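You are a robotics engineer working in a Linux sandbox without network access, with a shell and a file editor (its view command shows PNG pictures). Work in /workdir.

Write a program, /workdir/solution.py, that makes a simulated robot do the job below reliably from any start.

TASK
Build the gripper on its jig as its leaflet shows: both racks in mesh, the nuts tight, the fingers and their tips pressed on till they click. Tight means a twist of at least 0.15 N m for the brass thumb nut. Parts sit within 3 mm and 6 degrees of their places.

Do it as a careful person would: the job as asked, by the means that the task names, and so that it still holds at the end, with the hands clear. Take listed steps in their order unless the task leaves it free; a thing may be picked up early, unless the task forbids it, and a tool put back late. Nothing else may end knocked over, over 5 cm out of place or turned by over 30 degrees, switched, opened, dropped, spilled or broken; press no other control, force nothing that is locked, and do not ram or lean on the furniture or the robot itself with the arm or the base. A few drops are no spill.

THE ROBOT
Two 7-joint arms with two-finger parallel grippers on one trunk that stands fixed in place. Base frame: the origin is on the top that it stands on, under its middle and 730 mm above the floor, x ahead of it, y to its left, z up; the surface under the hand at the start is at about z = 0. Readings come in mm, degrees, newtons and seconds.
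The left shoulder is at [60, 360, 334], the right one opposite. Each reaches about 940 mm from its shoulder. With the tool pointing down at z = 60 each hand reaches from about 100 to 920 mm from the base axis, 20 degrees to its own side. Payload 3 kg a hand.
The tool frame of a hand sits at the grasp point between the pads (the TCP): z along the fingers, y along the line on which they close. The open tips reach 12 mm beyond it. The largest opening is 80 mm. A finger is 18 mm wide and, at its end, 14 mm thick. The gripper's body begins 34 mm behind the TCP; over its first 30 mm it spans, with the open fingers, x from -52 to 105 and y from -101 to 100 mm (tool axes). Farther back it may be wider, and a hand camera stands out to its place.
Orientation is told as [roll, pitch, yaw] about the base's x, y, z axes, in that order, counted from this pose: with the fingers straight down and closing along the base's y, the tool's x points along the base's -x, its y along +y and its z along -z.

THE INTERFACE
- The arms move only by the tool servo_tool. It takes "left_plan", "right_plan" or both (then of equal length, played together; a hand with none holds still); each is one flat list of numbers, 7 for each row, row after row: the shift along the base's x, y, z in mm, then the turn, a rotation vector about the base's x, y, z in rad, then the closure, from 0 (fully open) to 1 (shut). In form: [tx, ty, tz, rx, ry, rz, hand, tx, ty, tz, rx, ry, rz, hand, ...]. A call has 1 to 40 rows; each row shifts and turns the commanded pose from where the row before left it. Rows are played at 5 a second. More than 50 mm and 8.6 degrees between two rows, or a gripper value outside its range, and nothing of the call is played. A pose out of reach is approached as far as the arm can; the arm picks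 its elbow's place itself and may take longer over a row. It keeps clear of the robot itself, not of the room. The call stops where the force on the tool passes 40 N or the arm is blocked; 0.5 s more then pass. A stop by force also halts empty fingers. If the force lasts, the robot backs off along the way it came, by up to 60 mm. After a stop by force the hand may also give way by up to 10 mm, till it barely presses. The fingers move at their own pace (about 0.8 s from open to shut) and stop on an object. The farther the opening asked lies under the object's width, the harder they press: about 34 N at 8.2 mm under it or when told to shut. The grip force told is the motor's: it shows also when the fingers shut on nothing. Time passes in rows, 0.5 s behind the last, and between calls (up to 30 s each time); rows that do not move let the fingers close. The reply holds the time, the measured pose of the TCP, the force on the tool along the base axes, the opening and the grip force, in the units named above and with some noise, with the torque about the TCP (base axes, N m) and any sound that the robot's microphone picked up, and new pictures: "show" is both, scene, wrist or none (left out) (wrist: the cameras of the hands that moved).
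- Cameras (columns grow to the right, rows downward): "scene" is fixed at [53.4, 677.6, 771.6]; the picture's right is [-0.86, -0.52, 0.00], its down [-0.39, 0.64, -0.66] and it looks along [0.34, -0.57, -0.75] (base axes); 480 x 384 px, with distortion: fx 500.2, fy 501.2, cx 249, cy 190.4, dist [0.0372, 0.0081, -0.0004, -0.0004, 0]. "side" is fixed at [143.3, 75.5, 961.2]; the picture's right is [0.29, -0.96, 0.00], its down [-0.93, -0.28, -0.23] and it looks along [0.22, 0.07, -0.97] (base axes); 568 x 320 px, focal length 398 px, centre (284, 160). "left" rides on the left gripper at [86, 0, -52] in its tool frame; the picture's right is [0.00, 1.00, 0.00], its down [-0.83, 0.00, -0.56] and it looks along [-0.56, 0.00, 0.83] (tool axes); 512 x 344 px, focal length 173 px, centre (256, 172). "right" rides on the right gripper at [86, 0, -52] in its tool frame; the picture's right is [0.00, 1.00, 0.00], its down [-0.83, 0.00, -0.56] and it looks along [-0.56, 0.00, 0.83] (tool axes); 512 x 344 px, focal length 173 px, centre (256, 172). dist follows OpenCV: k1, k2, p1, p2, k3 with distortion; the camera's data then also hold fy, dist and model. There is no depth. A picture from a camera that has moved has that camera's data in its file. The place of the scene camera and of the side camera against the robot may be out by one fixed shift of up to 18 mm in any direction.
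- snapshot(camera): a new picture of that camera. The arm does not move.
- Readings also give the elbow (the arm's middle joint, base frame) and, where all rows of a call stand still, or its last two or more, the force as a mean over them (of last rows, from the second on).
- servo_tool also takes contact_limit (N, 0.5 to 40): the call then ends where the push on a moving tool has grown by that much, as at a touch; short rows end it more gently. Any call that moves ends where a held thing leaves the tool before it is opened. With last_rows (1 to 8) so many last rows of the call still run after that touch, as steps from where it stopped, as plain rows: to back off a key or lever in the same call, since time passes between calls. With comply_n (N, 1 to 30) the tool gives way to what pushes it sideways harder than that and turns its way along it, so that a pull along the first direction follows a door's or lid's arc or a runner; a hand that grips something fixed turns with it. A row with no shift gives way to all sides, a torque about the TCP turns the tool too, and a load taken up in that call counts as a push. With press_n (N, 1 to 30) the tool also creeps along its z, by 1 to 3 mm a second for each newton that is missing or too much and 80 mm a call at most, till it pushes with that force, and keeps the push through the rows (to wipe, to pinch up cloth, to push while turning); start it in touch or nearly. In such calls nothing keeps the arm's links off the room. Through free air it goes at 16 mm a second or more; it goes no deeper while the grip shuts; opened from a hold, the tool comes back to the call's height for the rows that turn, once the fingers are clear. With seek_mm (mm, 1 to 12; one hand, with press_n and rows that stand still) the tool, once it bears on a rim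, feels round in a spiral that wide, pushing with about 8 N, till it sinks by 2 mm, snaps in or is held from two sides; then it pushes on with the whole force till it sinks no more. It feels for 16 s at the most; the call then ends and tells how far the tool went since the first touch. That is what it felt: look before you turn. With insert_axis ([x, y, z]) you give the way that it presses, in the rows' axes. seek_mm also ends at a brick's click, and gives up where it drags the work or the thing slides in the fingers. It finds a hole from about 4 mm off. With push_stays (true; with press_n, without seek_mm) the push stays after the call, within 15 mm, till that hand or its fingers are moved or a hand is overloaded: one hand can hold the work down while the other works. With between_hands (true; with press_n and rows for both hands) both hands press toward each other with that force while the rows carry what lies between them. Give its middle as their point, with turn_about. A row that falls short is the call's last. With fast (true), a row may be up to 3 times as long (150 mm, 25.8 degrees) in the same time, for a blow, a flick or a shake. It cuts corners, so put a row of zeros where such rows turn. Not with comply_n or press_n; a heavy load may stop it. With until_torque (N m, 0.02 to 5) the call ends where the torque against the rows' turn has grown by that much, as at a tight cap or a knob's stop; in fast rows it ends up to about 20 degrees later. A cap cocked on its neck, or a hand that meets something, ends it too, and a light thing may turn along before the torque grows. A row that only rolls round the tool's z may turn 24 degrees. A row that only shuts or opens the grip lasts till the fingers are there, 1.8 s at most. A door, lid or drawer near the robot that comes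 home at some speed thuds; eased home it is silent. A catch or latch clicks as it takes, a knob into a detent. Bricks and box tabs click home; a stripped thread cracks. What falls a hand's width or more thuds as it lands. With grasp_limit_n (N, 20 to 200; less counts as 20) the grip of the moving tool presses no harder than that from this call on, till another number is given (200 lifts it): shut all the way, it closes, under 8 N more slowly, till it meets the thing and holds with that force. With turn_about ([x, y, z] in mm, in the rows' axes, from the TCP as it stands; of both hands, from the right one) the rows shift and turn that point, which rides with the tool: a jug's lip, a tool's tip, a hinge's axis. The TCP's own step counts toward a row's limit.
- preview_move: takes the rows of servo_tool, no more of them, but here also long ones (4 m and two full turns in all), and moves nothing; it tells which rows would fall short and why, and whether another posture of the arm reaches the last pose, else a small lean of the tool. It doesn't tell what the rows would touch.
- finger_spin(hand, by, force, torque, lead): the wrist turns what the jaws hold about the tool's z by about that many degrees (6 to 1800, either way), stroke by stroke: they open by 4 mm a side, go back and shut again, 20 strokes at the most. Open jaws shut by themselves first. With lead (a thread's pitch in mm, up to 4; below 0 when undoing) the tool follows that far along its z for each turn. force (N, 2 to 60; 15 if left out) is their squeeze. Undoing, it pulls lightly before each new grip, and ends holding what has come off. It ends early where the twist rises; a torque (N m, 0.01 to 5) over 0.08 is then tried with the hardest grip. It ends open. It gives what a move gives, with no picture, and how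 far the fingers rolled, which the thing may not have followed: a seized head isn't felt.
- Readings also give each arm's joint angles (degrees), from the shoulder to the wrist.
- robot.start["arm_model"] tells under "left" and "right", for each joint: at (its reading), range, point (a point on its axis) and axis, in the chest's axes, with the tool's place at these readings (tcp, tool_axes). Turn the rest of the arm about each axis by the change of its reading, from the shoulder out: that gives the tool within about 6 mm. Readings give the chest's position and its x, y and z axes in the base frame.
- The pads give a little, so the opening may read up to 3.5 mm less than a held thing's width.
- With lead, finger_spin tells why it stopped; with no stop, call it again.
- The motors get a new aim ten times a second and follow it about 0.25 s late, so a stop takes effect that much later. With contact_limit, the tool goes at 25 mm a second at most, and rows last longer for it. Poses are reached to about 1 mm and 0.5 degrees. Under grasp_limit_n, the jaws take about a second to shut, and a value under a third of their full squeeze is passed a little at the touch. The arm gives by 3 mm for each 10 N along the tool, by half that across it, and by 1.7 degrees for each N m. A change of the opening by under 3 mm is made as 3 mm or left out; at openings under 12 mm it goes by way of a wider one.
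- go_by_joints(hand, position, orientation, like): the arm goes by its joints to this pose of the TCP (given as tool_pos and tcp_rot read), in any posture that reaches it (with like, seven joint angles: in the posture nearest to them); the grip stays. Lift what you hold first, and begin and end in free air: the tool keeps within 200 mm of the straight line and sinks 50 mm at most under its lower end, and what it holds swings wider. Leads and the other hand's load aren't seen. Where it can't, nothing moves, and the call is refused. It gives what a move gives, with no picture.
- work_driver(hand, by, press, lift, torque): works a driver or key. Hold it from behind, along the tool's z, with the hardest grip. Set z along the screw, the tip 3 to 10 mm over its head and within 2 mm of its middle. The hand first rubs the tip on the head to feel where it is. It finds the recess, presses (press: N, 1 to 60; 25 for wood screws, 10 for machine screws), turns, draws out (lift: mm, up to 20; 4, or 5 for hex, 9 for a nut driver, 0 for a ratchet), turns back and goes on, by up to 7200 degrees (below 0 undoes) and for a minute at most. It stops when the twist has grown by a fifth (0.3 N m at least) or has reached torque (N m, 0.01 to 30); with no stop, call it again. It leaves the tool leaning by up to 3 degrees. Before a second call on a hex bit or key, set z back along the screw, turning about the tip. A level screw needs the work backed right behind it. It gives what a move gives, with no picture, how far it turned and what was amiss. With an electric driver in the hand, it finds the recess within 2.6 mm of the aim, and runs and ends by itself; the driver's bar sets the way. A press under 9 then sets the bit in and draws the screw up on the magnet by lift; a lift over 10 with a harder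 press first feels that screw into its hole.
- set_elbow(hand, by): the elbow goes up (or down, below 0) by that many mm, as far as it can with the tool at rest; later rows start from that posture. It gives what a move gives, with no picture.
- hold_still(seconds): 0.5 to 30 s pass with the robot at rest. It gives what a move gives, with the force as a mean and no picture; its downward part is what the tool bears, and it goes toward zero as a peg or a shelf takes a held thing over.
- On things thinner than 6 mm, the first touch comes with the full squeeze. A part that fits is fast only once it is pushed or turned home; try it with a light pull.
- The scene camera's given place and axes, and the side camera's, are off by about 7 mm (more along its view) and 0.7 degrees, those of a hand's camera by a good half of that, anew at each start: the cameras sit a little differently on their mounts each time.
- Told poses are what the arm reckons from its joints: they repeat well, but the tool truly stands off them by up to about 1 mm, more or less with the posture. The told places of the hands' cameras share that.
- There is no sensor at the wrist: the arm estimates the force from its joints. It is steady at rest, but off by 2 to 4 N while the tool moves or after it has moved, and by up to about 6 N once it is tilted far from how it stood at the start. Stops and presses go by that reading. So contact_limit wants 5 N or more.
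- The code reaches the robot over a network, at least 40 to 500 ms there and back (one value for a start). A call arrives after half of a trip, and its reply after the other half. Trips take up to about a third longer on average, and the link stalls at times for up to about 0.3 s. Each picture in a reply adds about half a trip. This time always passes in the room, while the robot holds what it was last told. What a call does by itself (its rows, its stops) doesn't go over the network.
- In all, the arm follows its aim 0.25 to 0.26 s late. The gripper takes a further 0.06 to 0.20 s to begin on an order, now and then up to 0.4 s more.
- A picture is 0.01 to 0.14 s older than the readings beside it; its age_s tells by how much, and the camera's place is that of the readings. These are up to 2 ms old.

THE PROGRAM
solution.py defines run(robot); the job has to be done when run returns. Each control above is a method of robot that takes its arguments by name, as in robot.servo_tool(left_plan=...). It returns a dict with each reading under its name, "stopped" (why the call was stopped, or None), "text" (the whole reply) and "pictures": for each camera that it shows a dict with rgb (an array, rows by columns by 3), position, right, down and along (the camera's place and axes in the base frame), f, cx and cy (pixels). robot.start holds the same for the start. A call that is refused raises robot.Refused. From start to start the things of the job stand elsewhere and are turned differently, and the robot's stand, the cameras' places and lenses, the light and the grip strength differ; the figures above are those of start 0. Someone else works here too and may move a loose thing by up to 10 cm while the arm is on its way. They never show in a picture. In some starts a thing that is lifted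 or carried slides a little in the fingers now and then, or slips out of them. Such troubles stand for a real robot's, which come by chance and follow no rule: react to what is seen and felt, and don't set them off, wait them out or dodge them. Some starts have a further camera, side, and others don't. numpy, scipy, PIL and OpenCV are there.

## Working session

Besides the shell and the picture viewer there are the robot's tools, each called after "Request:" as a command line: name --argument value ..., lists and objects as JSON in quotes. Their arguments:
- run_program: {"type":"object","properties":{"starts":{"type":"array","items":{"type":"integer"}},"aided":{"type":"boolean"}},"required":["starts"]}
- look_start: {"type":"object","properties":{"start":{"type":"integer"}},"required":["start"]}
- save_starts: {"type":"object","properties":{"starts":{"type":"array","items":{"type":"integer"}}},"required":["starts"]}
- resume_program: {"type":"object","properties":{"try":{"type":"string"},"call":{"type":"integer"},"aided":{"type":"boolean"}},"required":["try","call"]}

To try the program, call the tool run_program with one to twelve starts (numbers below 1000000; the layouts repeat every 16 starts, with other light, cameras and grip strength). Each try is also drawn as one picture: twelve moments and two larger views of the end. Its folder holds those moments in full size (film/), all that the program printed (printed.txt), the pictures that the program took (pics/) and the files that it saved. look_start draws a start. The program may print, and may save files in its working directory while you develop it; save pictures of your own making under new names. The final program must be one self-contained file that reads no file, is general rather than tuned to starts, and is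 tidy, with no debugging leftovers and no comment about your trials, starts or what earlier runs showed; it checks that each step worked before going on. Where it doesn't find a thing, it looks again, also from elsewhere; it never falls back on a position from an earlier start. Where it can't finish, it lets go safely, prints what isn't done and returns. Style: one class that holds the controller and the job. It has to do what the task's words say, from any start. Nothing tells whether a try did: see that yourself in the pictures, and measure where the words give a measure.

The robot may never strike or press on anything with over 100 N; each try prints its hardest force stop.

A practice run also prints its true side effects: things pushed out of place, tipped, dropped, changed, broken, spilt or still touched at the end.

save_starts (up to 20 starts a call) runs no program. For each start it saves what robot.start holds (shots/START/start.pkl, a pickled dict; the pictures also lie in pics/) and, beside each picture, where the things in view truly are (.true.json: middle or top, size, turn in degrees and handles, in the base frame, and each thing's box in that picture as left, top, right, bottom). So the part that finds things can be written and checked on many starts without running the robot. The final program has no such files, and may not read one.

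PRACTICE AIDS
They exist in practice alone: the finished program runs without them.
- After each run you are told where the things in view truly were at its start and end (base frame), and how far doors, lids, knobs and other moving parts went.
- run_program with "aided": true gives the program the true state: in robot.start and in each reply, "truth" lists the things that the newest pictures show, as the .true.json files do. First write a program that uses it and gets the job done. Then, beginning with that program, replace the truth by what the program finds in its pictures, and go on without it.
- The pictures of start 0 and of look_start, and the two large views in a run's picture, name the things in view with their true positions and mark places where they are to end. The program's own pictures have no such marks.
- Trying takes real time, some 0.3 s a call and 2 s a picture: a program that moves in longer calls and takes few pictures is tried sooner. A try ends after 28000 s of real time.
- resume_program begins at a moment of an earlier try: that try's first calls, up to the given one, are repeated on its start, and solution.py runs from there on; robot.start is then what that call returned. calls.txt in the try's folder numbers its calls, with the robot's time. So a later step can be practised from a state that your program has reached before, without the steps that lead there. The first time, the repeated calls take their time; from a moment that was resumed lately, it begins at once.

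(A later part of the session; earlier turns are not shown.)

View /workdir/v/a.png

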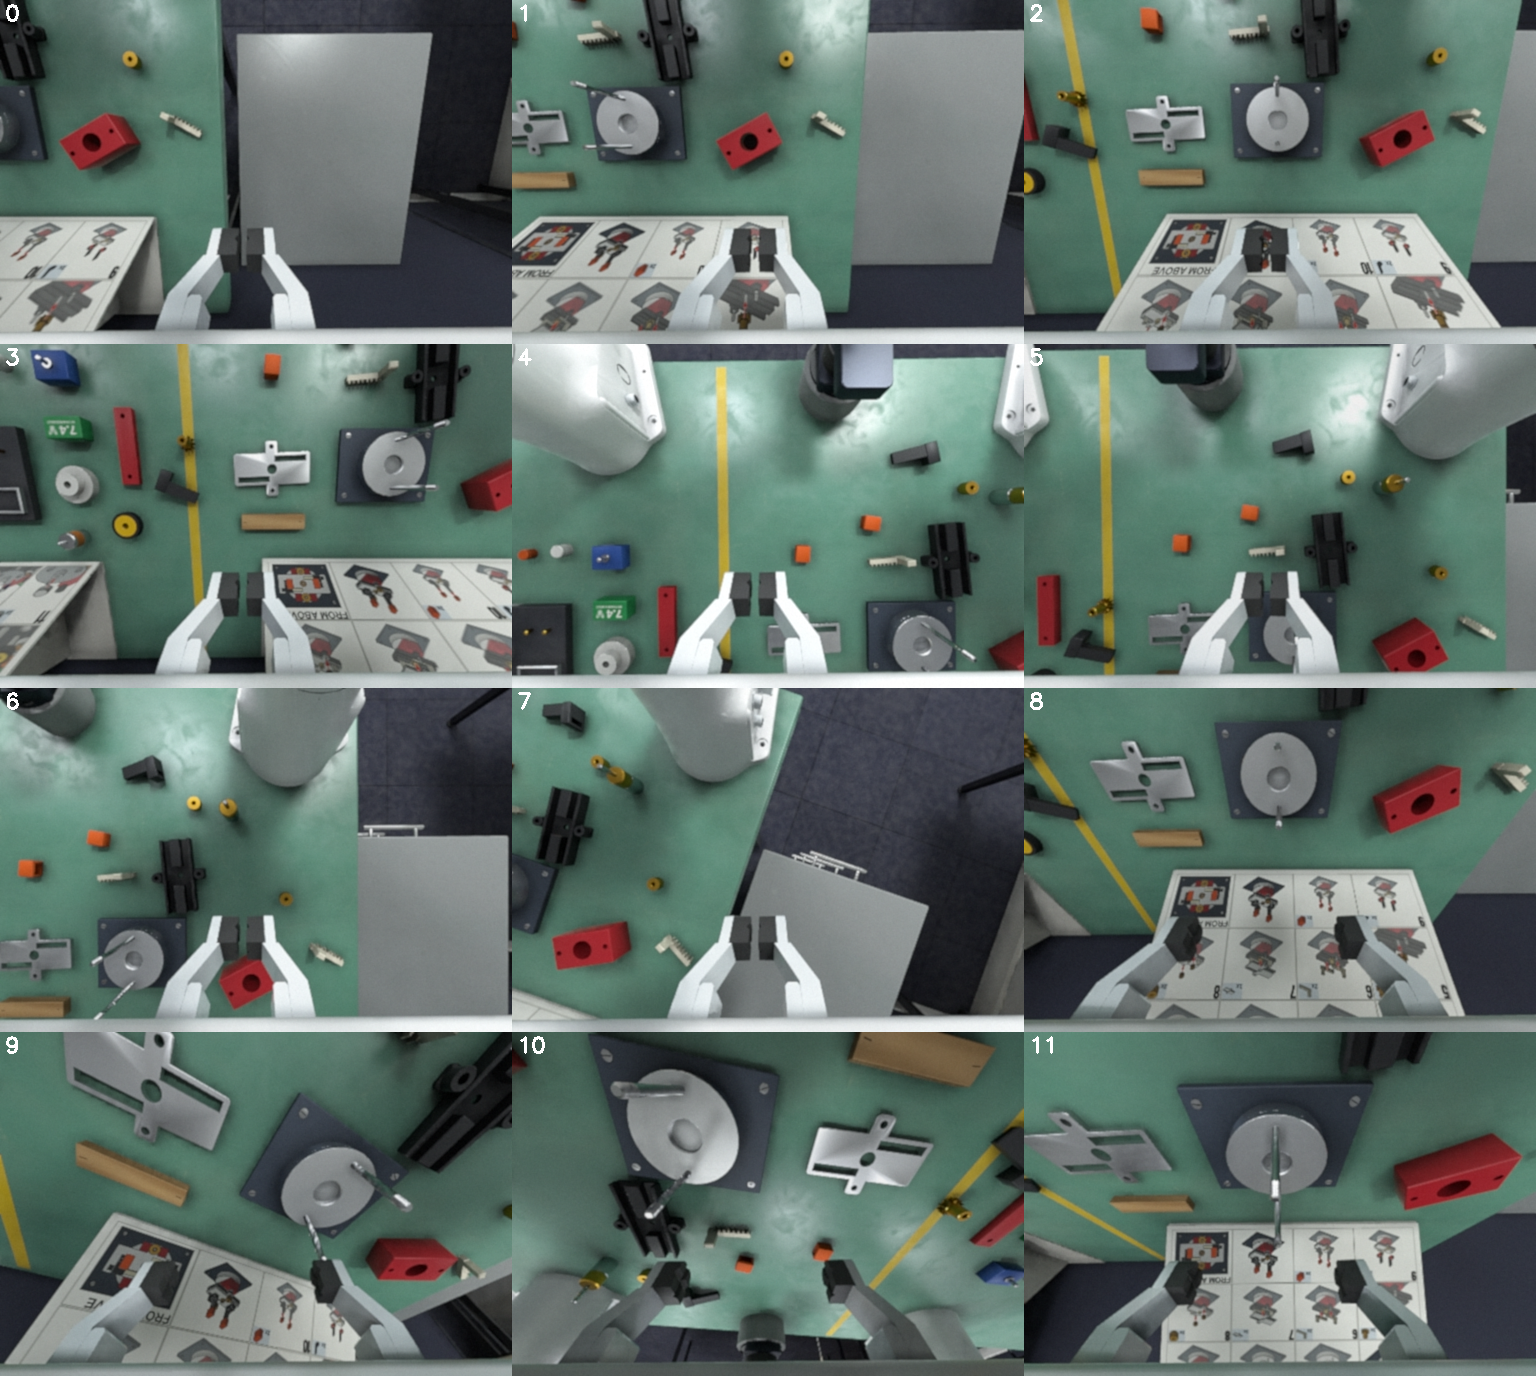

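```bash
cd /workdir/dev; wc -l *.py | tail -50; cat build.sh; cat e_motion.py
```

```text
    22 s2.py
    13 s3.py
    23 s4.py
    32 s5.py
    42 s6.py
     8 s7.py
    18 s8.py
     7 sv.py
    17 sv2.py
     5 t1.py
    49 t10.py
    30 t2.py
    16 t3.py
    15 t4.py
    23 t5.py
    27 t6.py
    15 t7.py
    14 t8.py
    19 t9.py
     5 u1.py
    15 u2.py
     8 u3.py
    10 u4.py
     8 u5.py
     9 u6.py
    25 w1.py
    22 w10.py
    10 w11.py
    10 w12.py
     5 w13.py
    10 w14.py
    17 w2.py
    13 w3.py
    19 w4.py
    21 w5.py
     8 w6.py
    18 w7.py
    13 w8.py
    16 w9.py
    35 x_collect.py
    93 x_debug.py
    19 x_drop.py
    37 x_heap.py
    21 x_probe.py
    19 x_resume.py
    15 x_survey.py
    25 y1.py
     4 y2.py
    20 y3.py
  3285 total
#!/bin/sh
cd /workdir/dev; cat a_geom.py b_parts.py c_vision.py c_search.py d_arm.py d_kinds.py "$@" > ../solution.py


# ---------------------------------------------------------------- the controller and the job

PARKED = {'left': shift(330, 640, 380) @ turn(EZ, 30) @ DOWN, 'right': shift(350, -520, 380) @ turn(EZ, -30) @ DOWN}
SURVEY = [(430, 520, 0, 25), (430, 320, 0, 25), (430, 120, 0, 25), (430, -80, 0, 25),
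          (200, -110, 0, 34), (220, 100, 0, 34), (250, 300, 0, 34), (220, 500, 20, 34)]
UNSEEN = body([box(0, 900, -800, 900, 0, 70), box(545, 900, -800, 900, 0, 140), box(600, 900, -800, 900, 0, 265)], 2000)
JAWS = [[side + name for name in (' rack', ' finger', ' tip')] for side in ('first', 'second')]
GAP, RELEASE = 9, 7
TIGHT, STROKE = 0.15, 274


class Trouble(Exception):
    """A step didn't work."""


class GripperBuilder:
    """Builds the gripper on its jig, part by part."""

    def __init__(self, robot):
        self.robot, self.reading = robot, robot.start
        chest = np.array(robot.start['chest position'], float)
        self.arms = {hand: make_arm(robot.start['arm_model'][hand], chest) for hand in SIDES}
        self.lens = inverse(self.tool('left')) @ told_place(robot.start['pictures']['left'])
        self.hand, self.aim, self.closure = 'left', self.tool('left'), 0.0
        self.mounts, self.jig_as_seen, self.remarks, self.trail, self.fixtures = {}, {}, [], [], []
        self.steps = make_steps()
        self.loose = [SimpleNamespace(kind=kind, body=kind.body, pose=None, studied=False, doubts=0, misses=0,
                                      demerits=np.zeros((2, 1, len(kind.grips.tools)))) for _, kind, _, _ in self.steps]
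        self.built, self.held, self.lost_at, self.clicked, self.searches = {}, None, None, False, 0
        self.ground, self.mat = np.zeros(MAP_SIZE, np.float32), np.zeros(MAP_SIZE, bool)
        draw(self.ground, UNSEEN, np.eye(4), 4)

    # ------------------------------------------------------------ readings and plain moves

    def tool(self, hand=None):
        hand = hand or self.hand
        turned = Rotation.from_euler('xyz', self.reading[hand + '_tcp_rot'], degrees=True).as_matrix()
        return pose(self.reading[hand + '_tool_pos'], turned) @ DOWN

    def opening(self):
        return self.reading[self.hand + '_gripper_width']

    def play(self, path, rest=0, **options):
        """Plays the poses as rows, then `rest` still ones. Returns why the arm stopped early, or None."""
        path = list(path) + [path[-1] if len(path) else self.aim] * rest
        for i in range(0, len(path), 40):
            rows = plan_rows(self.aim, path[i:i + 40], self.closure)
            self.reading = self.robot.servo_tool(**{self.hand + '_plan': rows}, **options)
            stopped = 'out of reach' if 'out of reach' in self.reading['text'] else self.reading['stopped']
            self.aim = self.tool() if stopped or 'press_n' in options else path[i:i + 40][-1]
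            self.clicked |= 'snap' in self.reading['text'] or 'click' in self.reading['text']
            if self.held and self.opening() < self.held.opening - 4:
                part, self.held = self.held.part, None
                self.lose(part, self.aim[:3, 3])
                raise Trouble('the %s slipped out of the fingers' % part.kind.name)
            if stopped:
                return stopped
        return None

    def lose(self, part, point):
        """Notes that a part has to be looked for, and round which point of the bench."""
        part.pose, part.doubts, self.lost_at = None, part.doubts + 1, point * [1, 1, 0]

    def move(self, goal, step=20):
        if self.play(line(self.aim, goal, step, step / 5), 2):
            raise Trouble('the arm was stopped on its way')

    def settle(self, goal):
        """Brings the tool's reading onto the goal by aiming past it."""
        for _ in range(4):
            error = difference(self.tool(), goal)
            if np.linalg.norm(error[:2]) < 0.25 and np.degrees(np.linalg.norm(error[3:])) < 0.3:
                return
            self.move(nudged(self.aim, error), 10)

    def lower(self, depth, step=1.5, limit=6):
        """Goes straight down. Tells whether something was touched."""
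        return depth > 0 and bool(self.play(line(self.aim, raised(self.aim, -depth), step), contact_limit=limit))

    def set_opening(self, width):
        self.closure = float(np.clip(1 - width / 80, 0, 1))
        self.play([], 2)

    def in_reach(self, path):
        path = path[::-1][::len(path) // 40 + 1][::-1]
        try:
            reply = self.robot.preview_move(**{self.hand + '_plan': plan_rows(self.aim, path, self.closure)})
        except self.robot.Refused:
            return False
        return 'fall short' not in reply['text']

    def things(self, *without):
        """All that stands on the bench, as (body, pose)."""
        return self.fixtures + [(t.body, t.pose) for t in [*self.built.values(), *self.loose]
                                if t.pose is not None and all(t is not other for other in without)]

    def heights(self, *without):
        heights = self.ground.copy()
        for b, p in self.things(*without):
            draw(heights, b, p, 1)
        return heights

    def with_margin(self, heights):
        """An empty hand keeps over the height of the parts everywhere, since someone may have moved one."""
        return heights if self.held else np.maximum(heights, 55)

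    def riders(self, opening=None):
        """Points on what the hand holds and on the hand, while it goes over to that opening; in tool axes."""
        points = hand_points(*np.unique(np.linspace(self.opening(), opening or self.opening(), 3).round()))
        if not self.held:
            return points
        b = self.held.part.body
        return np.r_[points, apply(self.held.pose, np.r_[b.points, b.hull])]

    def routes(self, goal, points):
        """Ways to the goal, as their corners: up, across at a height that clears the bench, and down."""
        arm, start = self.arms[self.hand], self.aim
        relief = make_relief(self.with_margin(self.heights()))
        now, (end,) = np.radians(self.reading[self.hand + '_joint angles']), postures(arm, goal[None])[0]
        count = int(max(np.abs(end - now).max() / 0.1, np.linalg.norm(goal[:3, 3] - start[:3, 3]) / 12)) + 2
        shares = np.linspace(0, 1, count)[:, None]
        seeds = now + shares * (end - now)
        arc = forward(arm, seeds)[2]
        first, last = difference(arc[0], start), difference(arc[-1], goal)
        arc = np.array([nudged(p, (1 - s) * first + s * last) for p, s in zip(arc, shares)])
        chord = start[:3, 3] + shares * (goal[:3, 3] - start[:3, 3])
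        for bow, bulge in ((0, 0), (1, 0), (1, 70), (0, 150)):
            swing = arc.copy()
            swing[:, :2, 3] = chord[:, :2] + bow * (arc[:, :2, 3] - chord[:, :2])
            swing[:, 0, 3] += bulge * 4 * shares[:, 0] * (1 - shares[:, 0])
            swing[:, 2, 3] = chord[:, 2]
            joints, reached = solve(arm, swing, seeds, 12)
            room = np.minimum(clearance(relief.wide, swing, points) - (24 if self.held else 14),
                              wrist_clearance(relief.wrist, arm, joints) - 10)
            swing[:, 2, 3] = upper_hull(chord[:, 2] - np.minimum(room, 0))
            joints, reached = solve(arm, swing, joints, 12)
            if reached[1:].all() and swing[:, 2, 3].max() < 480 and joints[:, 3].max() < max(np.radians(170), now[3] + 0.02):
                bends = np.abs(np.diff(swing[:, 2, 3], 2, prepend=0, append=0)) > 1
                yield [*swing[bends | (np.arange(count) % 3 == 0)], goal]

    def travel(self, goal, onward=(), opening=None):
        """Goes to the goal clear of all on the bench, if it and the poses onward are in reach. Tells whether it went.
        The fingers go to the opening once they are clear."""
        self.aim = self.tool()
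        for corners in self.routes(goal, self.riders(opening)):
            if self.in_reach([*corners, *onward]):
                if opening and abs(opening - self.opening()) > 2 and corners[0][2, 3] > self.aim[2, 3] + 1:
                    self.move(corners[0])
                self.closure = 1 - opening / 80 if opening else self.closure
                self.trail = self.trail[-12:] + corners[:-1]
                steps = [(20, 6)] + [(40, 8)] * (len(corners) - 2) + [(15, 4)]
                if self.play([p for a, b, step in zip([self.aim] + corners, corners, steps) for p in line(a, b, *step)], 2):
                    raise Trouble('the arm was stopped on its way')
                return True
        return False

    def use(self, hand):
        """Parks the hand at work if it is another, and makes sure that the new one's camera is known."""
        if hand != self.hand:
            self.park()
            self.hand, self.aim, self.closure, self.trail = hand, self.tool(hand), 0.0, []
        if hand not in self.mounts and self.built:
            self.calibrate()

    def free_arm(self):
        """Goes back the way it came for as long as the arm has no way to its parking place."""
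        while self.trail and not any(map(self.in_reach, self.routes(PARKED[self.hand], self.riders()))):
            self.move(self.trail.pop())

    def park(self):
        self.free_arm()
        if not self.travel(PARKED[self.hand], opening=None if self.held else 80):
            raise Trouble('no way to park the %s arm' % self.hand)

    # ------------------------------------------------------------ looking

    def look(self):
        picture = self.robot.snapshot(camera=self.hand)['pictures'][self.hand]
        view = make_view(picture, self.mounts.get(self.hand, np.eye(4)), self.tool(), self.opening())
        if self.held:
            view.hiders.append((self.held.part.body, view.tool @ self.held.pose))
        return view

    def vantages(self, hand, relief, point, bearing, slant, distance):
        """Tool poses, best first, from which the camera sees the point at about that bearing, slant and distance."""
        tools, costs = [], []
        for yaw, lean, farther, off in product(range(0, 360, 20), (-20, 0, 20, 40), (0, 45, 100), (0, -25, 25)):
            ray = apply(turn(EZ, bearing + off) @ turn(EY, slant), -EZ)
            turned = turn(EZ, bearing + yaw) @ turn(EY, lean) @ DOWN
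            right, down, along = ray @ (turned @ self.lens)[:3, :3]
            if abs(right) < 0.8 * along and -0.7 * along < down < (0.4 - abs(right)) * along:
                tools.append(pose(point - (distance + farther) * ray - apply(turned, self.lens[:3, 3]), turned[:3, :3]))
                costs.append(farther / 60 + abs(off) / 50 + abs(lean) / 60 + abs(right) + 0.5 * max(-down - 0.2, 0))
        tools = np.array(tools)
        roomy = SimpleNamespace(bare=relief.wide, tight=relief.wide, wide=relief.wide)
        costs = np.array(costs) + crowding(roomy, raised(tools, -15), 80, 15)
        tools, costs = tools[costs < np.inf], costs[costs < np.inf]
        costs += 3 * awkwardness(self.arms[hand], relief, tools, 0)
        return [tools[i] for i in np.argsort(costs)[:4] if costs[i] < np.inf]

    def look_at(self, point, wishes):
        """Pictures of the point from each (bearing, slant, distance) that the arm can get to, one by one."""
        relief = make_relief(self.heights())
        for wish in wishes:
            if any(self.travel(tool, [raised(tool, 50)], 80) for tool in self.vantages(self.hand, relief, point, *wish)):
                yield self.look()

    def assembly(self, *without):
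        return [(t.body, inverse(self.built['jig'].pose) @ t.pose) for t in self.built.values()
                if all(t is not other for other in without)]

    def move_assembly(self, jig):
        change = jig @ np.linalg.inv(self.built['jig'].pose)
        for thing in self.built.values():
            thing.pose = change @ thing.pose

    def calibrate(self):
        """Finds how the camera truly sits on the hand, from pictures of the jig taken all round it."""
        jig = self.built['jig'].pose
        wishes = [(180, 10, 210), (250, 40, 170), (310, 25, 150), (180, 45, 150), (110, 40, 170), (50, 25, 150)]
        views = list(self.look_at(apply(jig, (0, 0, 40)), wishes))
        fits = [fit_mount(self.assembly(), jig, views, shift(0, 0, z)) for z in (0, -10, 10) if len(views) > 2]
        jig, mount, agreed = max(fits, key=lambda fit: fit[2], default=(None, None, 0))
        if agreed < 0.4:
            raise Trouble("the %s hand's pictures don't show the jig as expected" % self.hand)
        self.mounts[self.hand], self.jig_as_seen[self.hand] = mount, jig
        self.move_assembly(jig)

    def sweep(self, offset, height):
        """Pictures of the whole bench from above."""
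        views = []
        for x, y, yaw, lean in SURVEY:
            turned = turn(EZ, yaw) @ turn(EY, lean) @ DOWN
            eye = np.array([x + offset[0], y + offset[1], height])
            if self.travel(pose(eye - apply(turned, self.lens[:3, 3]), turned[:3, :3]), opening=4):
                views.append(self.look())
        return views

    def survey(self):
        """Finds the jig, the leaflet's stand and the parts, and maps the bench."""
        self.hand, self.aim = 'right', self.tool('right')
        self.use('left')
        views = []
        for offset, height in (((0, 0), 280), ((-30, 70), 330)):
            views += self.sweep(offset, height)
            if not self.built:
                self.find_jig(views)
            if self.built:
                self.use('left')
                for view in views:
                    view.camera = view.told @ self.mounts['left']
                volume = self.bench_volume(views)
                self.find_parts(volume, views)
                if not self.missing():
                    break
        if not self.built:
            raise Trouble("the jig wasn't found")
        self.map_bench(volume, views)

    def find_jig(self, views):
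        places = search(make_volume(views, (150, -300), (600, 600)), make_template(JIG, np.eye(4)), 'any', 180, 3)
        fits = [(score, *fit_pose(JIG.alone, p, views, stiffness([8, 8, 1, 0.3, 0.3, 5]), sway=2)) for score, p in places]
        score, p, _ = max(fits, key=lambda fit: fit[0] + fit[2], default=(0, None, 0))
        if score > 0.7:
            self.built['jig'] = SimpleNamespace(body=JIG, pose=p)

    def bench_volume(self, views):
        x, y = self.built['jig'].pose[:2, 3]
        return make_volume(views, (0, max(y - 450, -780)), (x + 230, min(y + 370, 940)))

    def is_vacant(self, kind, p):
        """Whether a part could lie at p: on the job's side of the bench, and in no known thing."""
        points = apply(p, kind.body.points)
        return p[1, 3] > self.built['jig'].pose[1, 3] - 345 and all(
            np.mean(depth_outside(b, apply(inverse(q), points)) < 3) < 0.3 for b, q in self.things())

    def find_parts(self, volume, views):
        """Gives a place to the loose parts that have none, where the pictures show one of their kind as it is laid out."""
        kinds = {part.kind.name: part.kind for part in self.missing()}.values()
        found = [(*one, kind) for kind in kinds for one in sightings(volume, views, kind, kind.rests[:1])]
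        for merit, agreed, p, kind in sorted(found, key=lambda one: -one[0]):
            part = next((part for part in self.missing() if part.kind is kind), None)
            if part and merit > 1.05 and agreed > 0.4 and self.is_vacant(kind, p):
                part.pose = p
                self.fixtures += [(BLOCK, p)] * (kind.name == 'cover' and int(p[2, 3] > BLOCK_HEIGHT - 3))

    def map_bench(self, volume, views):
        """Replaces the cautious first map by what was seen. The neighbour's side is left well alone."""
        stand = find_leaflet(volume, views)
        if stand is None:
            raise Trouble("the leaflet's stand wasn't found")
        self.ground[:] = 0
        self.fixtures.append((LEAFLET, stand))
        beside = shift(*self.built['jig'].pose[:2, 3], 0)
        draw(self.ground, NEIGHBOUR, beside)
        piece, own_side = volume.piece, volume.spots[..., 1] > beside[1, 3] - 280
        known = make_relief(self.heights()).bare[piece]
        self.ground[piece] = np.maximum(self.ground[piece], strange_heights(volume, known))
        self.mat[piece] = ((volume.filled[0] < 0.5) | (widened(known, 8) > 0)) & own_side

    def missing(self):
        return [part for part in self.loose if part.pose is None]

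    def find_again(self):
        """Looks for the parts without a place: round where one was lost, on the assembly, and all over the bench."""
        point, self.lost_at = self.lost_at, None
        if self.missing() and point is not None:
            self.find_on_bench(list(self.look_at(point, [(180, 5, 260), (270, 30, 250), (90, 30, 250), (180, 35, 230)])), 1.05)
        if self.missing() and self.searches < 6:
            self.find_on_assembly()
        if self.missing() and self.searches < 6:
            self.use('left')
            self.searches += 1
            offset, height = apply(turn(EZ, 130 * self.searches), (0, 40, 0)), 260 + 35 * (self.searches % 3)
            self.find_on_bench(self.sweep(offset, height), max(1.05 - 0.2 * self.searches, 0.5))
        self.searches *= bool(self.missing())

    def find_on_bench(self, views, least):
        """Finds missing parts among what the views show besides the known things, and checks them from near.
        One that the survey took for a strange thing is wiped off the bench's map."""
        volume, known = self.bench_volume(views), trunk_maps()[0].copy()
        for b, p in self.things():
            draw(known, b, p)
        for shown in volume.colour.values():
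            shown *= known[volume.piece] == 0
        for part in self.missing():
            found = sightings(volume, views, part.kind, part.kind.rests)
            spots, new = [], not part.doubts
            for merit, _, p in found:
                middle = apply(p, part.body.middle)
                if merit > least and self.is_vacant(part.kind, p) and all(np.linalg.norm(middle - spot) > 30 for spot in spots):
                    spots.append(middle)
                    part.pose, part.studied = p, False
                    self.tell_rest(part, least_agreement(part) if merit > 1.05 else 0.5)
                if part.pose is not None or len(spots) > 2:
                    break
            if part.pose is not None and new:
                shadow = np.zeros_like(self.ground)
                draw(shadow, part.body, part.pose, 8)
                self.ground[shadow > 0] = 0

    def find_on_assembly(self):
        middle = apply(self.built['jig'].pose, (0, 0, 60))
        views = list(self.look_at(middle, [(180, 40, 205), (270, 40, 205), (90, 40, 205), (0, 20, 210), (225, 15, 200)]))
        if len(views) < 3:
            return
        self.refit_assembly(views)
        for part in self.missing():
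            p, agreed = fit_tumbled(part.kind, views, middle, 100, self.things())
            if agreed > max(0.6 - 0.02 * self.searches, 0.5):
                part.pose, part.studied = p, False

    def tell_rest(self, part, least):
        """Tells from near on which side a part has come to lie, or how it leans on something."""
        middle, kind, hiders = apply(part.pose, part.body.middle), part.kind, self.things(part)
        views = list(self.look_at(middle, [(180, 45, 140), (270, 45, 140), (90, 45, 140), (0, 10, 140)]))
        if len(views) > 1:
            volume, starts = make_volume(views, middle[:2] - 90, middle[:2] + 90), [part.pose]
            starts += [p for _, p in likely_poses(volume, kind, kind.rests, 3)
                       if np.linalg.norm(apply(p, part.body.middle)[:2] - middle[:2]) < 20]
            fits = [fit_lying(kind, p, views, (5, 3, 2, 1.5), hiders) for p in starts]
            glint = 0.14 * (kind.name == 'nut')    # a nut's collar is lost in its shine when it faces up
            part.pose, agreed = max(fits, key=lambda fit: fit[1] - glint * (fit[0][2, 2] > 0.9))
            leaning, better = fit_tumbled(kind, views, middle, 70, hiders) if agreed < 0.62 else (None, 0)
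            if better > max(agreed + 0.11, 0.55):
                part.pose = leaning
            elif agreed < least:
                self.lose(part, middle)
```

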